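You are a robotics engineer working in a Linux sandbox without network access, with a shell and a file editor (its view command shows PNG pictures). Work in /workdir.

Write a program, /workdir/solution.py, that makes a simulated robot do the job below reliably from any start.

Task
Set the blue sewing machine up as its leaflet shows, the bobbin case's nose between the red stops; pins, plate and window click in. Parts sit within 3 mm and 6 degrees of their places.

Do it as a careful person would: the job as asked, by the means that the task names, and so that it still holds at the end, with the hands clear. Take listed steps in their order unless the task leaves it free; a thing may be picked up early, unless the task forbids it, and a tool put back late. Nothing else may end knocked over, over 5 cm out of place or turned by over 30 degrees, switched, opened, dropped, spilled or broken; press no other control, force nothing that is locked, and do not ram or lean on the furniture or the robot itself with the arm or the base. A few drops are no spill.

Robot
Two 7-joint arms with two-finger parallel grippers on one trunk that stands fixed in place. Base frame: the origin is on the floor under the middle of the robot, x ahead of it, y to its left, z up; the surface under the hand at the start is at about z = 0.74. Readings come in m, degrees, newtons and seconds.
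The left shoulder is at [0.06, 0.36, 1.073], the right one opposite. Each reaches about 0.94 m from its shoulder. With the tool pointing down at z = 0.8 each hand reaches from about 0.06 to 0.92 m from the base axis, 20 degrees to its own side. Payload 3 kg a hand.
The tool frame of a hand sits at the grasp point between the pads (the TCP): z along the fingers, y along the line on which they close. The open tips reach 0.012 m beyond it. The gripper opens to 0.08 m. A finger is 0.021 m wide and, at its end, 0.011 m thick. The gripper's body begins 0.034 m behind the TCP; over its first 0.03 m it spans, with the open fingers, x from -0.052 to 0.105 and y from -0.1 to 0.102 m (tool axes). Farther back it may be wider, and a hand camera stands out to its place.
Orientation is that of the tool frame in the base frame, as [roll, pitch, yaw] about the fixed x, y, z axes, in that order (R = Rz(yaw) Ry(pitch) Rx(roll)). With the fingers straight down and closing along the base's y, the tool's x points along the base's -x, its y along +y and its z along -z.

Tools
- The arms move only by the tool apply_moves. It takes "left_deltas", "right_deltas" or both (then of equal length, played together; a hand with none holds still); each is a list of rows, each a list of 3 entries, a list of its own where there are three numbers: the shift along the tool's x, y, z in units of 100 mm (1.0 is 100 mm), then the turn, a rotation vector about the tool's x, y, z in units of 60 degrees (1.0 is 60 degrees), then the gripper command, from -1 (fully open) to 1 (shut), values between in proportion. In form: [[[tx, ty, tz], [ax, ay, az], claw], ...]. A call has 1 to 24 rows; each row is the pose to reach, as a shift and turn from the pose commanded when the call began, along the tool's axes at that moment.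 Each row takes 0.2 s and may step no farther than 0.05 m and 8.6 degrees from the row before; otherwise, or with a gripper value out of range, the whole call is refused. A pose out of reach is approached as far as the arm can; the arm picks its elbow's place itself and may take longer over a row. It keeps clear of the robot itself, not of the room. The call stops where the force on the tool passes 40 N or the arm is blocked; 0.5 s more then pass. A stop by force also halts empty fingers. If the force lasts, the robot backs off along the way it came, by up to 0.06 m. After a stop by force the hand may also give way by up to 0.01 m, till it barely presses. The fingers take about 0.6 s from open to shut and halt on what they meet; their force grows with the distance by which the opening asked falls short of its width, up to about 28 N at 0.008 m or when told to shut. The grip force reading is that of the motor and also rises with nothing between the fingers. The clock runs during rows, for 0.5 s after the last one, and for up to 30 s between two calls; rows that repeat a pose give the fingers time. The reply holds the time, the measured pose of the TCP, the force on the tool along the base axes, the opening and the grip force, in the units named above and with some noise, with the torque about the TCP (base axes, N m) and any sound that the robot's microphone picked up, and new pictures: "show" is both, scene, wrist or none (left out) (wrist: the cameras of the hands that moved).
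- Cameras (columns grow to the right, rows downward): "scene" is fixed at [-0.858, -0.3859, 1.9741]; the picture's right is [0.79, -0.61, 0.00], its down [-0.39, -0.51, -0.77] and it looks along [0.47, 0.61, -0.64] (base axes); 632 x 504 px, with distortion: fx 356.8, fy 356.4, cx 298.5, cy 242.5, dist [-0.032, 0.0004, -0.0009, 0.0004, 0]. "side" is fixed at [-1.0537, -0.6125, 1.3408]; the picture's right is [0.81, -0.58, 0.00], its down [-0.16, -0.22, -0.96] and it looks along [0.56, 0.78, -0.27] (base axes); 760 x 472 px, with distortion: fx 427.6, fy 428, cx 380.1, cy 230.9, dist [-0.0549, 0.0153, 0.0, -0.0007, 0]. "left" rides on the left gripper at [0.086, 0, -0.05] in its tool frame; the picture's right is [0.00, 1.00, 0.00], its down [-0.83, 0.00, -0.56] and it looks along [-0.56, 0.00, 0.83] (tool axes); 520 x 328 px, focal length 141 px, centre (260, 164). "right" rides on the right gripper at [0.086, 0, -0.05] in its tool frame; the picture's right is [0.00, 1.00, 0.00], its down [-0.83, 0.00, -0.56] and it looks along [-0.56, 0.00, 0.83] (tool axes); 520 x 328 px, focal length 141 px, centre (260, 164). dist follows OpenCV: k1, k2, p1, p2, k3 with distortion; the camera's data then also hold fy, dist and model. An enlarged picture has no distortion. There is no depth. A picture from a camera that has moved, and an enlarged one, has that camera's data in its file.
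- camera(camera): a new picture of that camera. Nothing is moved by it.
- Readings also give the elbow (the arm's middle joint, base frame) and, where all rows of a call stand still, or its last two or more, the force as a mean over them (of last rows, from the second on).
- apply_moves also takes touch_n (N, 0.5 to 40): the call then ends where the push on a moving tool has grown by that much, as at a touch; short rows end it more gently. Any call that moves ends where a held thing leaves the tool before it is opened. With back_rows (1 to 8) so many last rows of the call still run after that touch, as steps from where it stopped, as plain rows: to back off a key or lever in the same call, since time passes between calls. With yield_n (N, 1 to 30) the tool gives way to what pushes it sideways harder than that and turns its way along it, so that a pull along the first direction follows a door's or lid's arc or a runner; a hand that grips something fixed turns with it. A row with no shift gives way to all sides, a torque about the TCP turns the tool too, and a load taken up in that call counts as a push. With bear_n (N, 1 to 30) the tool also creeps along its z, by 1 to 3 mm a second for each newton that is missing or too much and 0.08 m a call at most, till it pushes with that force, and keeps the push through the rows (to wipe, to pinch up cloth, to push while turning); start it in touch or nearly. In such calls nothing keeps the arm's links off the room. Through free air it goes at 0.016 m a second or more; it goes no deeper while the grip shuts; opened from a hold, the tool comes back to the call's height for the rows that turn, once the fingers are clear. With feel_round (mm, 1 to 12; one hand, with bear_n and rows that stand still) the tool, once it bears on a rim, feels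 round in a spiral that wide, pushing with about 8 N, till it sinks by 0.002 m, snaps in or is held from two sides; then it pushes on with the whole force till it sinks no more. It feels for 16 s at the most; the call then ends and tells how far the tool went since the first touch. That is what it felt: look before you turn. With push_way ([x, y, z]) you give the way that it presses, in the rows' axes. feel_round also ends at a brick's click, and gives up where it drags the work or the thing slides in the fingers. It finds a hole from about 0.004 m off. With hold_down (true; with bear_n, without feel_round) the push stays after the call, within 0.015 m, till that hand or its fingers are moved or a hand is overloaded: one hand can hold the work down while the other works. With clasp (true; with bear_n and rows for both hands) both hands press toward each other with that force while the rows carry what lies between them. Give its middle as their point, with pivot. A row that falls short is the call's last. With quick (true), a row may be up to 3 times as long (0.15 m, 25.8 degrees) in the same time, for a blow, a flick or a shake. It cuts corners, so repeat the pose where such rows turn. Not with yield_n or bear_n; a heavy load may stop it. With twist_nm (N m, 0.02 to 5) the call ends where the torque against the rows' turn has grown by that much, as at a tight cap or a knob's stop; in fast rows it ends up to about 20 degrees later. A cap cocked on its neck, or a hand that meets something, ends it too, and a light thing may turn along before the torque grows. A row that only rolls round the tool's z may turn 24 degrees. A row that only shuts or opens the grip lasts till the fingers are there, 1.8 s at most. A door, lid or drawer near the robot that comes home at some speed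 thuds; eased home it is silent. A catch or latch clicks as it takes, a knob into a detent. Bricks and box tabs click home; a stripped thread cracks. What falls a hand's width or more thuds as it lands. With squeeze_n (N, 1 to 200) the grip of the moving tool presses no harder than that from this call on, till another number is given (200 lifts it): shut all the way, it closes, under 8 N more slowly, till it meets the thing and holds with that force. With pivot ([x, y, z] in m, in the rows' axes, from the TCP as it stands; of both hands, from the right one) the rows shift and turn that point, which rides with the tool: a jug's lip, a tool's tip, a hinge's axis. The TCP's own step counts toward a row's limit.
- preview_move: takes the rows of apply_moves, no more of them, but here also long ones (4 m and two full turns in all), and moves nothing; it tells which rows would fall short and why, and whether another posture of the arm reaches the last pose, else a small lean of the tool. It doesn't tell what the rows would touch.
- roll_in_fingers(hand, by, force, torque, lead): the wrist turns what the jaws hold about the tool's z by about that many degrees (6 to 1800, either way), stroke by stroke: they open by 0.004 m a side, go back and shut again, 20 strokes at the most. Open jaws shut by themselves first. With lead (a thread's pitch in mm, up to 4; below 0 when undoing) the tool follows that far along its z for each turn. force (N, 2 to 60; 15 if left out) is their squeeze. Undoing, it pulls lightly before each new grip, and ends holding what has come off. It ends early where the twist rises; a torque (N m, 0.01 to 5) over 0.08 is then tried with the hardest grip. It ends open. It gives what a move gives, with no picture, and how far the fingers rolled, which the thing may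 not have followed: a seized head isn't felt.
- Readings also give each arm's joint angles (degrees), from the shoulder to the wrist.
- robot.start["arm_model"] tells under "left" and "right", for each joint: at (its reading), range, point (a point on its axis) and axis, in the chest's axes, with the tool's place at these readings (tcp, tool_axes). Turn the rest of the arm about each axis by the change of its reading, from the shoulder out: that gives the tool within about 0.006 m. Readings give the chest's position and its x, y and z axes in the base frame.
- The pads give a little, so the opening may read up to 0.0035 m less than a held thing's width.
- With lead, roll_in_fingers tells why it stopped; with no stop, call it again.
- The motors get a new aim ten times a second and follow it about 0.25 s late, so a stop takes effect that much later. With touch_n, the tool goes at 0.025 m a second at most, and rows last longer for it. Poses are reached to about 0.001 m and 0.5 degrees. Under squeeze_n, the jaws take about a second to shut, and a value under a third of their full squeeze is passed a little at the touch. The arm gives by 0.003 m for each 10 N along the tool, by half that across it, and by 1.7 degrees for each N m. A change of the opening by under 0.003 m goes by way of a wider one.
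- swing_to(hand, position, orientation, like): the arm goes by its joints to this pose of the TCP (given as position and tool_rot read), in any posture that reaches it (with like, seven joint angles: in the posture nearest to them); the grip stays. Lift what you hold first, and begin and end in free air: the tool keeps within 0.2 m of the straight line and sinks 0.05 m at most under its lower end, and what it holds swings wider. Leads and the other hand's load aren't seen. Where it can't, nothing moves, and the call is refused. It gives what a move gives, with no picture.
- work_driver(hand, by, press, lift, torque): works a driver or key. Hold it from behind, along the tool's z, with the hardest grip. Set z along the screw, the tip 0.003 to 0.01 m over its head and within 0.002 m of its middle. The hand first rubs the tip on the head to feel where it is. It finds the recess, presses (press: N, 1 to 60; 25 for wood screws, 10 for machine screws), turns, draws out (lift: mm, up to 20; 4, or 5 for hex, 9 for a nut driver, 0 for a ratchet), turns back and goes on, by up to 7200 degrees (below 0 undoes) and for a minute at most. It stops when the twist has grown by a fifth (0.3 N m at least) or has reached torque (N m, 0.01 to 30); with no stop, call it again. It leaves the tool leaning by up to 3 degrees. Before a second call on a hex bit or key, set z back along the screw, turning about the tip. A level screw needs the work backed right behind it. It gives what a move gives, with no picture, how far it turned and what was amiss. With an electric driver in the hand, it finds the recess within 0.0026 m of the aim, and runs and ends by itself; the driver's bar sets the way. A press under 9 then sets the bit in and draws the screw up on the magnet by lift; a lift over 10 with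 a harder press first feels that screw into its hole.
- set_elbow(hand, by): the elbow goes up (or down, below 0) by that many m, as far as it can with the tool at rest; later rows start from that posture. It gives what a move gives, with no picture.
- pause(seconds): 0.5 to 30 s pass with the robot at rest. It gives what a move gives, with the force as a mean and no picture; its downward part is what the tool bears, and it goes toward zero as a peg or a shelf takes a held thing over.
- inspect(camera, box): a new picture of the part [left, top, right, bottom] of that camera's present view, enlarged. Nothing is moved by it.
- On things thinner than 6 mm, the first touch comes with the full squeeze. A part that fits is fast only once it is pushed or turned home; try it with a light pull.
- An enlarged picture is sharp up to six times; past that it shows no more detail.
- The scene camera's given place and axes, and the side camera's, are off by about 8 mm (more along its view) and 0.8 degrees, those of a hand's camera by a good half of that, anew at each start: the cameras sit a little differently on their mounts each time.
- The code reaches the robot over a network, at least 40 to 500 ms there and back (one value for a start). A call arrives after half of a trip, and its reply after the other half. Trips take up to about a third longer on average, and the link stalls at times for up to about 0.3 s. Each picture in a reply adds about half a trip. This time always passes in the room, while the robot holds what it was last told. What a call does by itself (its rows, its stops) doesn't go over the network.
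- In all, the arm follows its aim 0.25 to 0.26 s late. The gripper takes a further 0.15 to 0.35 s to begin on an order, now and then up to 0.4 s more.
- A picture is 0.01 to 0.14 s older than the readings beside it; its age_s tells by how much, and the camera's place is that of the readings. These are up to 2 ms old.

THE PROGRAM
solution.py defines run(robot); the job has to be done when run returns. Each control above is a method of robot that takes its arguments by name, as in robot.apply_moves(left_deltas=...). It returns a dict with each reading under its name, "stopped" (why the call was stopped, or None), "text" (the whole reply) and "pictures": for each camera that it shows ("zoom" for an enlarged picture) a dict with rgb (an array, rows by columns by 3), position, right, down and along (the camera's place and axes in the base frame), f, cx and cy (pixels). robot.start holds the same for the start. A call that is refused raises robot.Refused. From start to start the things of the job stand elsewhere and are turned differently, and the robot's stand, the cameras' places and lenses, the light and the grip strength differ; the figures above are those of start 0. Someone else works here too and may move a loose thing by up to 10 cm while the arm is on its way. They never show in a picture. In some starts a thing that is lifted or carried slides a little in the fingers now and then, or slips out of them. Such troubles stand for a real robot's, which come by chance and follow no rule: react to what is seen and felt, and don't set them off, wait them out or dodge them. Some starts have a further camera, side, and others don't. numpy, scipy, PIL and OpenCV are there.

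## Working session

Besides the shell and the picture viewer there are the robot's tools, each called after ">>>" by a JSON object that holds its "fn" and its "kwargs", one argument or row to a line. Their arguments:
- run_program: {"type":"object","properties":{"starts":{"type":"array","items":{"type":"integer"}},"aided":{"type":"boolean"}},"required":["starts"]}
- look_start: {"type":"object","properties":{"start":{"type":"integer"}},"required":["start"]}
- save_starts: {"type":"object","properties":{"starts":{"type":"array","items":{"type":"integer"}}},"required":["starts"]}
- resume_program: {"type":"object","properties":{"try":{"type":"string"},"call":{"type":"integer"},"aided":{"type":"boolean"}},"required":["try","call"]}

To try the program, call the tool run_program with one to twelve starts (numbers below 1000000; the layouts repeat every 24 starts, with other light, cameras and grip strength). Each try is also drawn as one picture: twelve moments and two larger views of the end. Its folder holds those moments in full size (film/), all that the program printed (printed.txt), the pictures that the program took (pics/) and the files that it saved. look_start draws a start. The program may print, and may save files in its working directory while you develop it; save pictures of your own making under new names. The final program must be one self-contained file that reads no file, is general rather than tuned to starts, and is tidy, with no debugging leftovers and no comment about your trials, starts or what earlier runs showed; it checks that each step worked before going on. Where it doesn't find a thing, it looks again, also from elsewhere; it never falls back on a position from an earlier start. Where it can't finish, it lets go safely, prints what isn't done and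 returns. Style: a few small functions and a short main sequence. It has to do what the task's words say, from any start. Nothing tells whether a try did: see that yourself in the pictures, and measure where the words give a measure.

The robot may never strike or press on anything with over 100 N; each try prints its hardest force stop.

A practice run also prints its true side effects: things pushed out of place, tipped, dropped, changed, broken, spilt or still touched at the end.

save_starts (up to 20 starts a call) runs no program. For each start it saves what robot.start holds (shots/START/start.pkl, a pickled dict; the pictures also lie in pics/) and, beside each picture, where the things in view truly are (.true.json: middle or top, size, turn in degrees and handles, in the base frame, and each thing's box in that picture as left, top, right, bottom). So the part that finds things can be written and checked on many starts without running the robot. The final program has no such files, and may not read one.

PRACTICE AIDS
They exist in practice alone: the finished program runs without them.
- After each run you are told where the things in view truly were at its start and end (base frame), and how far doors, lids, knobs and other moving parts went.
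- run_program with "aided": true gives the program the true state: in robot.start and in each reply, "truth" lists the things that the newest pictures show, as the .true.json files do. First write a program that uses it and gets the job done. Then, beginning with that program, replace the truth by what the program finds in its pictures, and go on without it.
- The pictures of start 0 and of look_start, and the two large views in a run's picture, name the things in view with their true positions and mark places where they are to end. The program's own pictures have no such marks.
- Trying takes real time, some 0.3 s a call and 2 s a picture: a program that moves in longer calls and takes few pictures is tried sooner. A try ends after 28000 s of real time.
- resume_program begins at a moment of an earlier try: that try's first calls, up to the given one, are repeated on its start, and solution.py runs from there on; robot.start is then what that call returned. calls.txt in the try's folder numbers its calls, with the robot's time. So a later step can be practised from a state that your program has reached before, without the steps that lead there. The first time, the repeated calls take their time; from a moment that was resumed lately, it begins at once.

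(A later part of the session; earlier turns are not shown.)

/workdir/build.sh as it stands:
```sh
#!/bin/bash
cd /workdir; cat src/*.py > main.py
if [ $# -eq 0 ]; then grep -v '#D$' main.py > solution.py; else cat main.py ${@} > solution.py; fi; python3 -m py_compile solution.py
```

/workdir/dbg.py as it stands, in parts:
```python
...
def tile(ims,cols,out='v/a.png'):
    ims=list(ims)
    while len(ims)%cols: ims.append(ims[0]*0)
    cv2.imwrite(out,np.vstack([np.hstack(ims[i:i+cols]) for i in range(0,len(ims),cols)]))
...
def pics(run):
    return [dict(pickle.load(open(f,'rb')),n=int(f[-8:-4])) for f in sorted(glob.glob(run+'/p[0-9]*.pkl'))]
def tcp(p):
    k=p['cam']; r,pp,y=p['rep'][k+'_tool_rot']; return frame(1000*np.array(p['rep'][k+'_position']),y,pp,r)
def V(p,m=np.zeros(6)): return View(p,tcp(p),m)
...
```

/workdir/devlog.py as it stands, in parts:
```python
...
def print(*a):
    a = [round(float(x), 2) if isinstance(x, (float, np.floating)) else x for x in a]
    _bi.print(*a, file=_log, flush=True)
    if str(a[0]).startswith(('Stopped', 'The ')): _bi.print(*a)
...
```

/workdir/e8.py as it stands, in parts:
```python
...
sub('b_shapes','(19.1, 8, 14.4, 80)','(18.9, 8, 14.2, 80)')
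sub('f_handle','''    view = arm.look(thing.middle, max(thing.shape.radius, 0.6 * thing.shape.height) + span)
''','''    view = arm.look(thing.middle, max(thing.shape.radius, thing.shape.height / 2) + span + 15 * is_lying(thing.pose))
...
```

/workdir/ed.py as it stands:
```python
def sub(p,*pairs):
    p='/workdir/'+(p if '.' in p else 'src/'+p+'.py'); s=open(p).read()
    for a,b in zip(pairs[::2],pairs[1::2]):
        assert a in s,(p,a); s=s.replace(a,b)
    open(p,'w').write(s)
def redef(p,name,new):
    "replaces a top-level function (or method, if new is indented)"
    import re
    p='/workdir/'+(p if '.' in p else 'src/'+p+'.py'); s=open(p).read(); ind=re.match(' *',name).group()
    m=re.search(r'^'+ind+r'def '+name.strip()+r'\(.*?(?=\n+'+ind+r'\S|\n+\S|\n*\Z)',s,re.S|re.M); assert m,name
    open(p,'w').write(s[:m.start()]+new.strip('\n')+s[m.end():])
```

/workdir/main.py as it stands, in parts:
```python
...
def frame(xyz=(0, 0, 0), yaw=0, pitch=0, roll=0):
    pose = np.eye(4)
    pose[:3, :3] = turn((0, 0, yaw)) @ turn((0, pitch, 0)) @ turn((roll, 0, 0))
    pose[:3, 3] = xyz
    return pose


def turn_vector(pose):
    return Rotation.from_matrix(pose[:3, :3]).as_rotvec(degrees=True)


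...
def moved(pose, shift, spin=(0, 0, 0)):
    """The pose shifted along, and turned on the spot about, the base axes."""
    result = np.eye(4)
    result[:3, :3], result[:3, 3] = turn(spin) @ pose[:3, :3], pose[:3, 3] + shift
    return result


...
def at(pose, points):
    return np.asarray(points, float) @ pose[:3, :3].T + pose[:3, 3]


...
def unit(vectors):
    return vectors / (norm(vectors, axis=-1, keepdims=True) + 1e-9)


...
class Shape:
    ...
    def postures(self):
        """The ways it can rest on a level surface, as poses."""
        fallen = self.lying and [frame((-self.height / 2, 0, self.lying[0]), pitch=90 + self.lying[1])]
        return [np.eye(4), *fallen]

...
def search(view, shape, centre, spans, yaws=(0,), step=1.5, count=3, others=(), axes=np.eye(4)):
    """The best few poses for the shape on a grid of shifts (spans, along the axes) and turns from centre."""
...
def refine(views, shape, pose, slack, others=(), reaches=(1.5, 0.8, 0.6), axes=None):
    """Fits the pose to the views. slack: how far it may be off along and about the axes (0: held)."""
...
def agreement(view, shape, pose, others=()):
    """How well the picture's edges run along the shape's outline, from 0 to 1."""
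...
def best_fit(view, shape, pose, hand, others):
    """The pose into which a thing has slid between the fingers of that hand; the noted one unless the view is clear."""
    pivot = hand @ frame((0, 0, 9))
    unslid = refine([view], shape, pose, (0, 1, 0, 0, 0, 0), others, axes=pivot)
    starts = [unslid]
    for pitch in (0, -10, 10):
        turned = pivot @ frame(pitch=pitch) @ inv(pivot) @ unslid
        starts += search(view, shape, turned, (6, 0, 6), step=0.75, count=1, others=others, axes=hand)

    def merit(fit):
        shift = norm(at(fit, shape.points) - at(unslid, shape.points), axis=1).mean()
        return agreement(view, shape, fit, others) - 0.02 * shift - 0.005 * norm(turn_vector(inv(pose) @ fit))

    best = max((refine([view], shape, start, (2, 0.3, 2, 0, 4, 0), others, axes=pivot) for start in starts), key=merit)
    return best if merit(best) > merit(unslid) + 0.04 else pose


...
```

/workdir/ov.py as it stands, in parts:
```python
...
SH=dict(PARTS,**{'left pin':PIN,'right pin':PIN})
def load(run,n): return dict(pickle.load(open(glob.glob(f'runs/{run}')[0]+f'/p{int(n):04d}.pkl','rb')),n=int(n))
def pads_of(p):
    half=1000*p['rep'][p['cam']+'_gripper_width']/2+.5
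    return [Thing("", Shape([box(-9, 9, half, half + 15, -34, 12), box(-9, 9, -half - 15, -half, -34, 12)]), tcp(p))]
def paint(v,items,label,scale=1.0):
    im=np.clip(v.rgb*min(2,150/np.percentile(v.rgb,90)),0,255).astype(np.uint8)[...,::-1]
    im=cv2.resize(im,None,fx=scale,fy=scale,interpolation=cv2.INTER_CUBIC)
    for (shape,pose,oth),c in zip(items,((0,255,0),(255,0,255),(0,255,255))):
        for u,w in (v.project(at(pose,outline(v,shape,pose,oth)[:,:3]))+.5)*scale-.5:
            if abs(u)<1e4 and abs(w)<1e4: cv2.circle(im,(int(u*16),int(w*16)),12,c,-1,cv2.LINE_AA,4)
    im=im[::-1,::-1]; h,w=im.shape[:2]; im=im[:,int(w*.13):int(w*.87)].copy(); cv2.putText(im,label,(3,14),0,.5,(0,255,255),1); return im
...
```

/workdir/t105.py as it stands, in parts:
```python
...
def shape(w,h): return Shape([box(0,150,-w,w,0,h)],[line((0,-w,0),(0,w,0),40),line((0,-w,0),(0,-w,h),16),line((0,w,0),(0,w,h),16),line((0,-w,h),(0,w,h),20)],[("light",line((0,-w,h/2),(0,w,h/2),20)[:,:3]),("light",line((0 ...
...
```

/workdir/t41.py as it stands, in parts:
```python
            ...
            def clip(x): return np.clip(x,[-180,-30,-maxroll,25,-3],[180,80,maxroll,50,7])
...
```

```bash
cd /workdir && python3 ov.py 068_204:483:spool 068_204:495 068_204:505:spool 068_204:301:spool; awk '/== spool:/,/Trying/' runs/068_start204/log.txt | cut -c1-260; sed -n '483,500p' runs/068_start204/calls.txt | tr '\n' ';'
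```

```text
== spool: call 478, clock 986, cpu 195
  left way (266, np.float64(31.70727978868608), (np.float64(0.4964699217768004), np.float64(2.2234714710244408), np.float64(0.0))) 5.3 (326, np.float64(31.70727978868608), (np.float64(0.4964699217768004), np.float64(2.2234714710244408), np.float64(0.0))) 5.3
   [483] pic
  measure spool [-0.06 -0.02  0.  ] -0.0 0.97
  width 27.6
   [495] pic
  held 25.8 agree -0.05 0.2 shift 0 [-0.12 -4.57  4.44] [-0.5  -0.73 -0.6 ]
   [496] stopped in row 7 (left hand): touch
   [497] stopped in row 2 (left hand): touch
  put down [-0.54  0.57  7.9 ]
  swing left 1 [89.9, 32.8, -111.1, 116.3, 30.7, 78.3, -31.5]
  right way (105, -35, (0, 0, 0)) 12.0 (180, -35, (0, 0, 0)) 12.0
   [505] pic
  measure spool [6.15 6.26 0.  ] 0.0 0.29
Trying again: the spool is not where it should be.
483 1004.5 s inspect;484 1008.6 s preview_move;485 1011.3 s apply_moves;486 1013.3 s apply_moves;487 1016.7 s apply_moves;488 1018.7 s apply_moves;489 1019.8 s apply_moves;490 1021.1 s preview_move;491 1023.3 s apply_moves;492 1027.0 s apply_moves;493 1029.4 s apply_moves;494 1030.9 s apply_moves;495 1031.1 s inspect;496 1033.6 s apply_moves;497 1034.8 s apply_moves;498 1036.2 s apply_moves;499 1038.3 s apply_moves;500 1038.9 s preview_move;
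```

View /workdir/v/a.png

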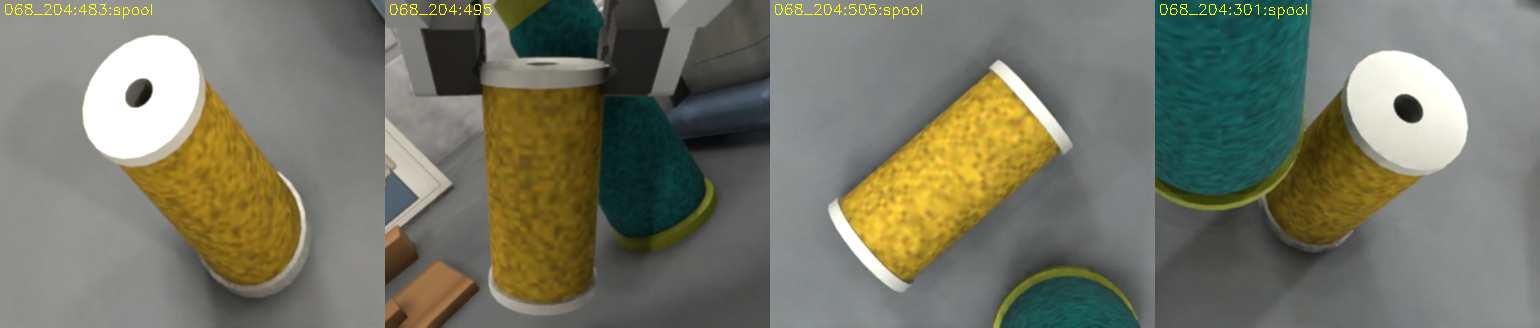

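```bash
cd /workdir && python3 - <<'E'
from ed import *
sub('f_handle','''    starts = [unslid]
    for pitch in (0, -10, 10):
        turned = pivot @ frame(pitch=pitch) @ inv(pivot) @ unslid
''','''    starts, postures = [unslid], [inv(pivot) @ unslid]
    slant = np.degrees(np.arcsin(np.clip(postures[0][1, 2], -1, 1)))
    if 3 < abs(slant) < 45:     # Held at a slant, it may have come square to the pads.
        squared = frame(roll=-slant) @ postures[0]
        postures.append(moved(squared, (0, -squared[1, 3], 0)))
    for posture, pitch in product(postures, (0, -10, 10)):
        turned = pivot @ frame(pitch=pitch) @ posture
''')
E
./build.sh devlog.py d1.py; cat > t110.py <<'E'
from ov import *
ims=[]
for run,n in (('068_start204',495),('069_start193',None)):
    if n is None: n=[p['n'] for p in pics('runs/'+run) if p['held']][0]
    p=load(run,n); v=V(p,p['mount']); sh=SH[p['held']]; pose=p['things'][p['held']]; o=pads_of(p); hand=tcp(p)
    print(inv(hand)@pose)
    b=best_fit(v,sh,pose,hand,o); print(agreement(v,sh,pose,o),agreement(v,sh,b,o),turn_vector(inv(pose)@b),(b-pose)[:3,3])
    ims.append(paint(v,[(sh,pose,o),(sh,b,o)],run,1.5))
tile(ims,2)
E
python3 t110.py
```

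```text
[[ -0.54   0.72  -0.43  25.76]
 [  0.46   0.69   0.56 -24.86]
 [  0.7    0.1   -0.71  44.18]
 [  0.     0.     0.     1.  ]]
-0.05084366127854533 0.19991654186204164 [-0.5  -0.73 -0.6 ] [-0.12 -4.57  4.44]
[[-0.01  1.   -0.01 29.99]
 [ 0.99  0.01  0.13 -5.96]
 [ 0.13 -0.01 -0.99 52.94]
 [ 0.    0.    0.    1.  ]]
0.42733580904019164 0.42733580904019164 [-0.  0. -0.] [0. 0. 0.]
```

View /workdir/v/a.png

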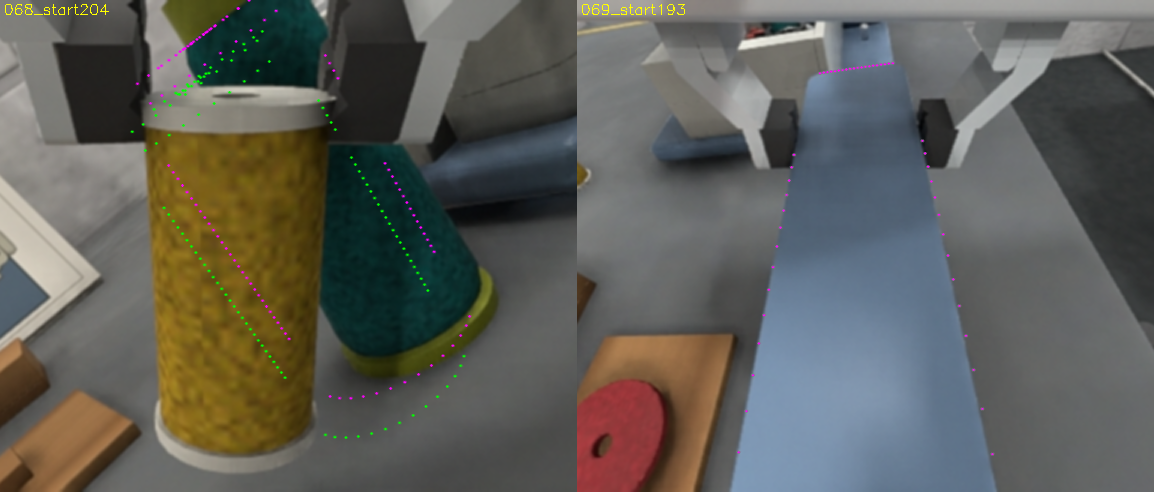

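```bash
cd /workdir && python3 - <<'E'
from ed import *
redef('f_handle','best_fit','''
def best_fit(view, shape, pose, hand, others):
    """The pose into which a thing has slid between the fingers of that hand; the noted one unless the view is clear."""
    pivot = hand @ frame((0, 0, 9))
    unslid = refine([view], shape, pose, (0, 1, 0, 0, 0, 0), others, axes=pivot)
    starts, likely, grip = [unslid], [unslid], inv(pivot) @ pose
    slant = np.degrees(np.arcsin(np.clip(grip[1, 2], -1, 1)))
    if 3 < abs(slant) < 45:     # Held at a slant, it may have come square to the pads.
        grip = moved(np.eye(4), 0, slant * unit(np.cross((0, 1, 0), grip[:3, 2]))) @ grip
        likely.append(pivot @ moved(grip, (0, -grip[1, 3], 0)))
    for posture, pitch in product(likely, (0, -10, 10)):
        turned = pivot @ frame(pitch=pitch) @ inv(pivot) @ posture
        starts += search(view, shape, turned, (6, 0, 6), step=0.75, count=1, others=others, axes=hand)

    def merit(fit):
        doubts = [0.02 * norm(at(fit, shape.points) - at(posture, shape.points), axis=1).mean()
                  + 0.005 * norm(turn_vector(inv(posture) @ fit)) for posture in likely]
        return agreement(view, shape, fit, others) - min(doubts)

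    best = max((refine([view], shape, start, (2, 0.3, 2, 0, 4, 0), others, axes=pivot) for start in starts), key=merit)
    return best if merit(best) > merit(unslid) + 0.04 else pose
''')
E
./build.sh devlog.py d1.py; python3 t110.py; grep -l "np.float64" runs/0[5-9]*/log.txt | while read f; do echo $f $(grep -A6 "way.*np.float64" $f | grep -E "way|held|put down|Trying" | sed -E 's/np.float64\(([-0-9]*\.[0-9])[0-9e-]*\)/\1/g; s/\) [0-9.]+ \(.*/)/' | cut -c1-90 | head -6); done | cut -c1-420
```

```text
[[ -0.54   0.72  -0.43  25.76]
 [  0.46   0.69   0.56 -24.86]
 [  0.7    0.1   -0.71  44.18]
 [  0.     0.     0.     1.  ]]
-0.05084366127854533 0.7831361473156806 [ 27.28 -20.47  -0.53] [17.22 20.81  4.4 ]
[[-0.01  1.   -0.01 29.99]
 [ 0.99  0.01  0.13 -5.96]
 [ 0.13 -0.01 -0.99 52.94]
 [ 0.    0.    0.    1.  ]]
0.42733580904019164 0.42733580904019164 [-0.  0. -0.] [0. 0. 0.]
runs/053_start108/log.txt right way (135, -43.1, (0.9, 0.0, 0.0)) held 28.1 agree 0.62 0.81 shift 0 [-0.25 -0.16 -0.98] [2.4 2.39 0.49]
runs/054_start86/log.txt left way (144, 66.6, (2.1, 0.0, 0.0)) held 4.3 agree 0.54 0.63 shift 0 [-0.12 -0.91 0.21] [-0.33 -1.24 0. ]
runs/055_start112/log.txt left way (-30, 22.6, (0.2, 0.0, 3.5)) Trying again: the fingers missed the bobbin case. right way (-30, 20.3, (0.2, 0.0, 3.5)) held 27.8 agree 0.47 0.48 shift 0 [0. 0. 0.] [-0. 0. 8.5] left way (610, 40.2, (0.7, 0.3, 0.0)) [567] stopped in row 8 (left hand): the held thing left the tool
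runs/055_start117/log.txt left way (270, 73.5, (2.6, 0.0, 0.0)) held 4.4 agree 0.12 0.12 shift 0 [0. 0. 0.] [ 0. 0. -0.]
runs/055_start119/log.txt left way (270, -0.2, (30.0, -2.0, 0.0)) held 43.7 agree -0.02 0.2 shift 0 [-2.75 1.74 -4.82] [ 0.46 -0. -0.27]
runs/056_start3/log.txt right way (65, 18.0, (0.1, 0.0, 0.0)) held 44.8 agree 0.21 0.21 shift 0 [0. 0. 0.] [ 0. 0. -0.] right way (183, -31.4, (0.4, 0.0, 0.0)) Trying again: the fingers missed the right felt. left way (528, -29.7, (0.4, 0.0, 0.0)) Trying again: the right felt slipped out of the fingers.
runs/057_start5/log.txt left way (180, -18.1, (0.1, 0.0, 0.0)) held 20.8 agree 0.87 0.87 shift 0 [0. 0. 0.] [-0. 0. 0.] right way (153, -50.8, (1.2, 0.0, 0.0)) held 43.4 agree -0.06 0.94 shift 0 [ 4.32 -1.99 0.77] [0.28 0.56 0. ]
runs/058_start132/log.txt right way (135, -44.3, (0.9, 0.0, 0.0)) held 28.0 agree 0.7 0.7 shift 0 [0. 0. 0.] [0. 0. 0.] left way (270, 43.6, (0.9, 0.5, 0.0)) held 26.7 agree 0.3 0.61 shift 0 [0.27 0.38 0.53] [4.77 0. 0.67]
runs/060_start150/log.txt left way (270, -0.1, (30.0, 2.0, 0.0)) held 46.6 agree 0.1 0.33 shift 0 [ 1.58 3.37 -2.95] [-0.9 -0. -0.52]
runs/060_start158/log.txt left way (144, 65.6, (2.1, 0.0, 0.0)) held 4.3 agree 0.57 0.57 shift 0 [0. 0. 0.] [-0. -0. -0.]
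runs/062_start10/log.txt right way (112, -44.1, (0.9, 0.0, 0.0)) Trying again: the fingers met something above the bare bobbin.
runs/062_start8/log.txt right way (172, -53.9, (1.4, 0.0, 0.0)) Trying again: the fingers met something above the bare bobbin. left way (185, -53.2, (1.4, 0.0, 0.0)) Trying again: the fingers met something above the bare bobbin.
runs/065_start173/log.txt right way (121, -51.7, (1.3, 0.0, 0.0)) held 40.8 agree 0.82 0.82 shift 0 [0. 0. 0.] [0. 0. 0.] left way (0, 17.4, (0.1, 0.0, 0.0)) held 20.9 agree 0.31 0.31 shift 0 [0. 0. 0.] [0. 0. 0.]
runs/066_start179/log.txt right way (90, -13.8, (0.0, 0.0, 0.0)) held 44.5 agree 0.88 0.88 shift 0 [0. 0. 0.] [0. 0. 0.]
runs/066_start180/log.txt right way (135, -44.5, (0.9, 0.0, 0.0)) held 27.8 agree 0.7 0.86 shift 0 [ 0.24 0.17 -0.83] [1.88 1.85 1. ] left way (272, 45.2, (1.0, 0.5, 0.0)) Trying again: the fingers met something above the spool. left way (270, 43.6, (0.9, 0.5, 0.0)) Trying again: the left hand was stopped: stopped in row 4 (left hand): the force on the to
runs/066_start182/log.txt left way (144, 67.8, (2.2, 0.0, 0.0)) held 4.4 agree 0.47 0.47 shift 0 [0. 0. 0.] [-0. -0. -0.]
runs/066_start191/log.txt left way (270, -0.0, (30.0, -2.0, 0.0)) held 43.6 agree 0.03 0.03 shift 0 [0. 0. 0.] [ 0. 0. -0.]
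runs/068_start204/log.txt right way (135, -44.2, (0.9, 0.0, 0.0)) held 28.0 agree 0.74 0.77 shift 0 [0. 0. 0.] [-0. 0. -0.5] left way (266, 31.7, (0.4, 2.2, 0.0)) held 25.8 agree -0.05 0.2 shift 0 [-0.12 -4.57 4.44] [-0.5 -0.73 -0.6 ]
runs/069_start193/log.txt left way (270, 0.3, (30.0, 1.3, 0.0)) Trying again: the attachment is not where it should be. left way (270, 0.2, (30.0, 0.5, 0.0)) held 42.5 agree 0.43 0.43 shift 0 [0. 0. 0.] [-0. 0. -0.]
```

View /workdir/v/a.png

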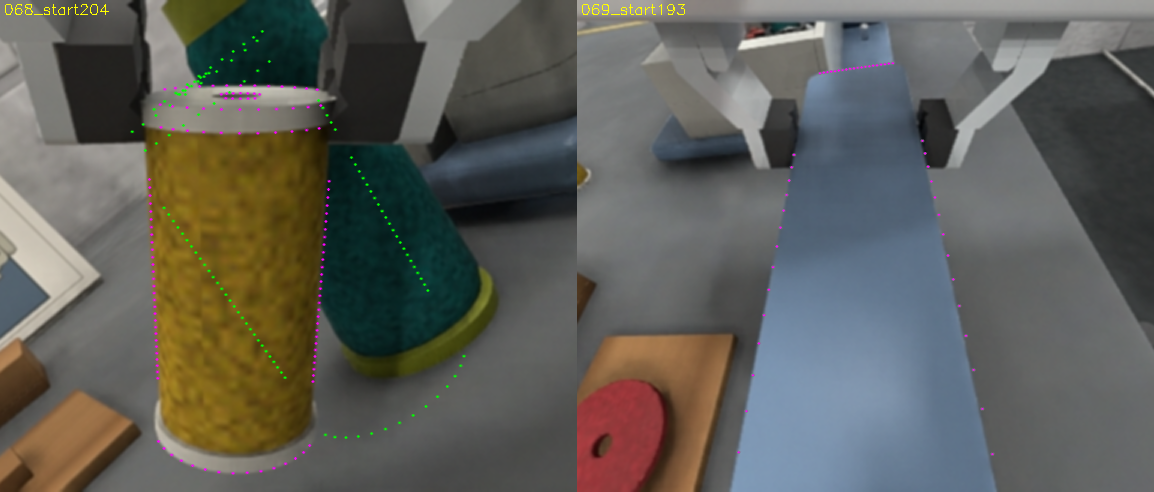

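```bash
cd /workdir && cat > t110.py <<'E'
from ov import *
ims=[]
for run,name in (('055_start119','attachment'),('060_start150','attachment'),('066_start191','attachment'),('069_start193','attachment'),('068_start204','spool'),('058_start132','spool')):
    p=[p for p in pics('runs/'+run) if p['held']==name and p['cam']=='left'][0]
    v=V(p,p['mount']); sh=SH[p['held']]; pose=p['things'][p['held']]; o=pads_of(p); hand=tcp(p)
    b=best_fit(v,sh,pose,hand,o); print(run,p['n'],np.degrees(np.arcsin([(inv(hand)@q)[1,2] for q in (pose,b)])),round(agreement(v,sh,pose,o),2),round(agreement(v,sh,b,o),2),turn_vector(inv(pose)@b),(b-pose)[:3,3])
    ims.append(paint(v,[(sh,pose,o),(sh,b,o)],run,1.3))
tile(ims,3)
E
python3 t110.py; for d in 055_start119 060_start150 066_start191; do grep -A7 "way.*float64(30" runs/$d/log.txt | grep -E "put down|width"; done
```

```text
055_start119 205 [-30.5  -0. ] 0.04 0.66 [ 0.29 30.5  -0.07] [-19.43   3.04   2.27]
060_start150 216 [30.1 30.1] 0.09 0.33 [-0.58 -0.   -0.34] [ 0.72  4.31 -2.56]
066_start191 213 [-30.6  -0. ] 0.03 0.51 [-8.76 30.57  2.43] [-14.54  -9.52   8.58]
069_start193 315 [7.4 7.4] 0.43 0.43 [-0.  0. -0.] [0. 0. 0.]
068_start204 495 [34.07  0.  ] -0.05 0.78 [ 27.28 -20.47  -0.53] [17.22 20.81  4.4 ]
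058_start132 525 [7.97 7.97] 0.36 0.71 [0.79 0.   0.11] [ 0.32 -0.93  0.83]
  width 46.3
  put down [ 0.   -1.47  2.43]
  width 50.0
  put down [ 0.62 -0.27  4.59]
  width 46.7
```

View /workdir/v/a.png

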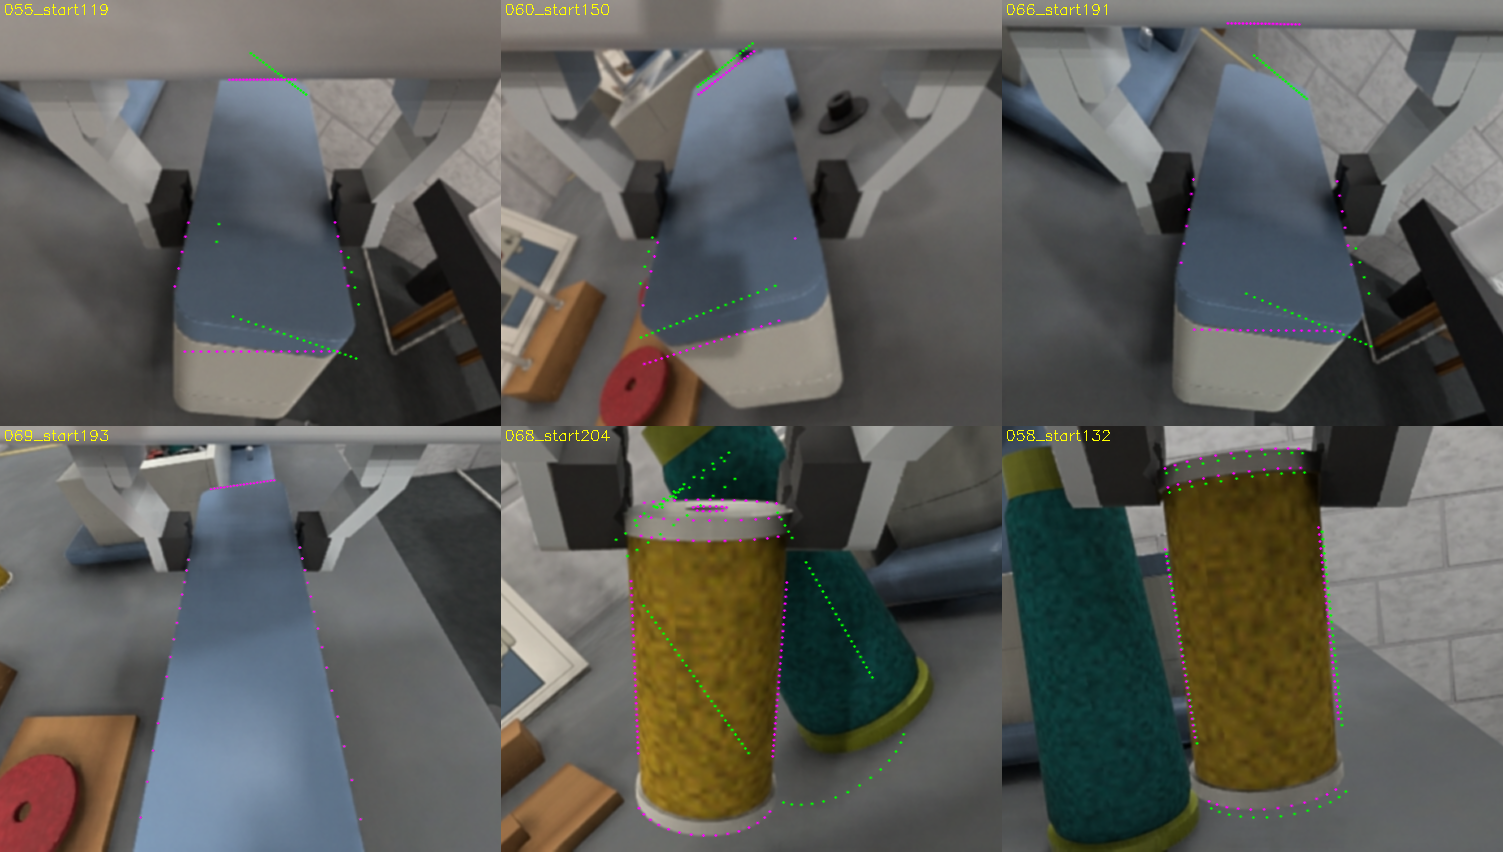

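```bash
cd /workdir && python3 - <<'E'
from ed import *
redef('f_handle','best_fit','''
def squarings(grip):
    """The poses that a thing held at a slant takes as it comes square to the pads."""
    slant = np.degrees(np.arcsin(np.clip(grip[1, 2], -1, 1)))
    axis = unit(np.cross((0, 1, 0), grip[:3, 2]))
    angles = np.linspace(0, slant, int(abs(slant) / 8) + 2)[1:] if 3 < abs(slant) < 45 else ()
    return [moved(np.eye(4), 0, angle * axis) @ grip for angle in angles]


def best_fit(view, shape, pose, hand, others):
    """The pose into which a thing has slid between the fingers of that hand; the noted one unless the view is clear."""
    pivot = hand @ frame((0, 0, 9))
    unslid = refine([view], shape, pose, (0, 1, 0, 0, 0, 0), others, axes=pivot)
    starts, likely = [unslid], [unslid] + [pivot @ grip for grip in squarings(inv(pivot) @ pose)]
    sideways = 3 * (len(likely) > 1)
    for posture, pitch in product(likely, (0, -10, 10)):
        turned = pivot @ frame(pitch=pitch) @ inv(pivot) @ posture
        starts += search(view, shape, turned, (6, sideways, 6), step=0.75, count=1, others=others, axes=hand)

    def merit(fit):
        doubts = [0.02 * norm(at(fit, shape.points) - at(posture, shape.points), axis=1).mean()
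                  + 0.005 * norm(turn_vector(inv(posture) @ fit)) for posture in likely]
        return agreement(view, shape, fit, others) - min(doubts)

    fits = (refine([view], shape, start, (2, 0.3, 2, sideways, 4, 0), others, axes=pivot) for start in starts)
    best = max(fits, key=merit)
    return best if merit(best) > merit(unslid) + 0.04 else pose
''')
E
./build.sh devlog.py d1.py; time python3 t110.py
```

```text
055_start119 205 [-30.5  -13.26] 0.04 0.66 [-0.44 17.24 -0.37] [-9.47  3.03  0.18]
060_start150 216 [30.1  21.16] 0.09 0.74 [-0.66 -8.94 -0.32] [ 4.19  4.16 -1.4 ]
066_start191 213 [-30.6 -13.6] 0.03 0.61 [ 0.32 17.   -0.05] [-7.96  6.63  1.48]
069_start193 315 [7.4 7.4] 0.43 0.43 [-0.  0. -0.] [0. 0. 0.]
068_start204 495 [34.07  0.74] -0.05 0.81 [ 26.71 -20.    -0.98] [17.07 20.53  4.19]
058_start132 525 [7.97 5.6 ] 0.36 0.85 [ 2.23 -2.41  2.66] [ 1.57 -0.71  0.69]
real	0m4.103s
user	0m5.582s
sys	0m0.116s
```

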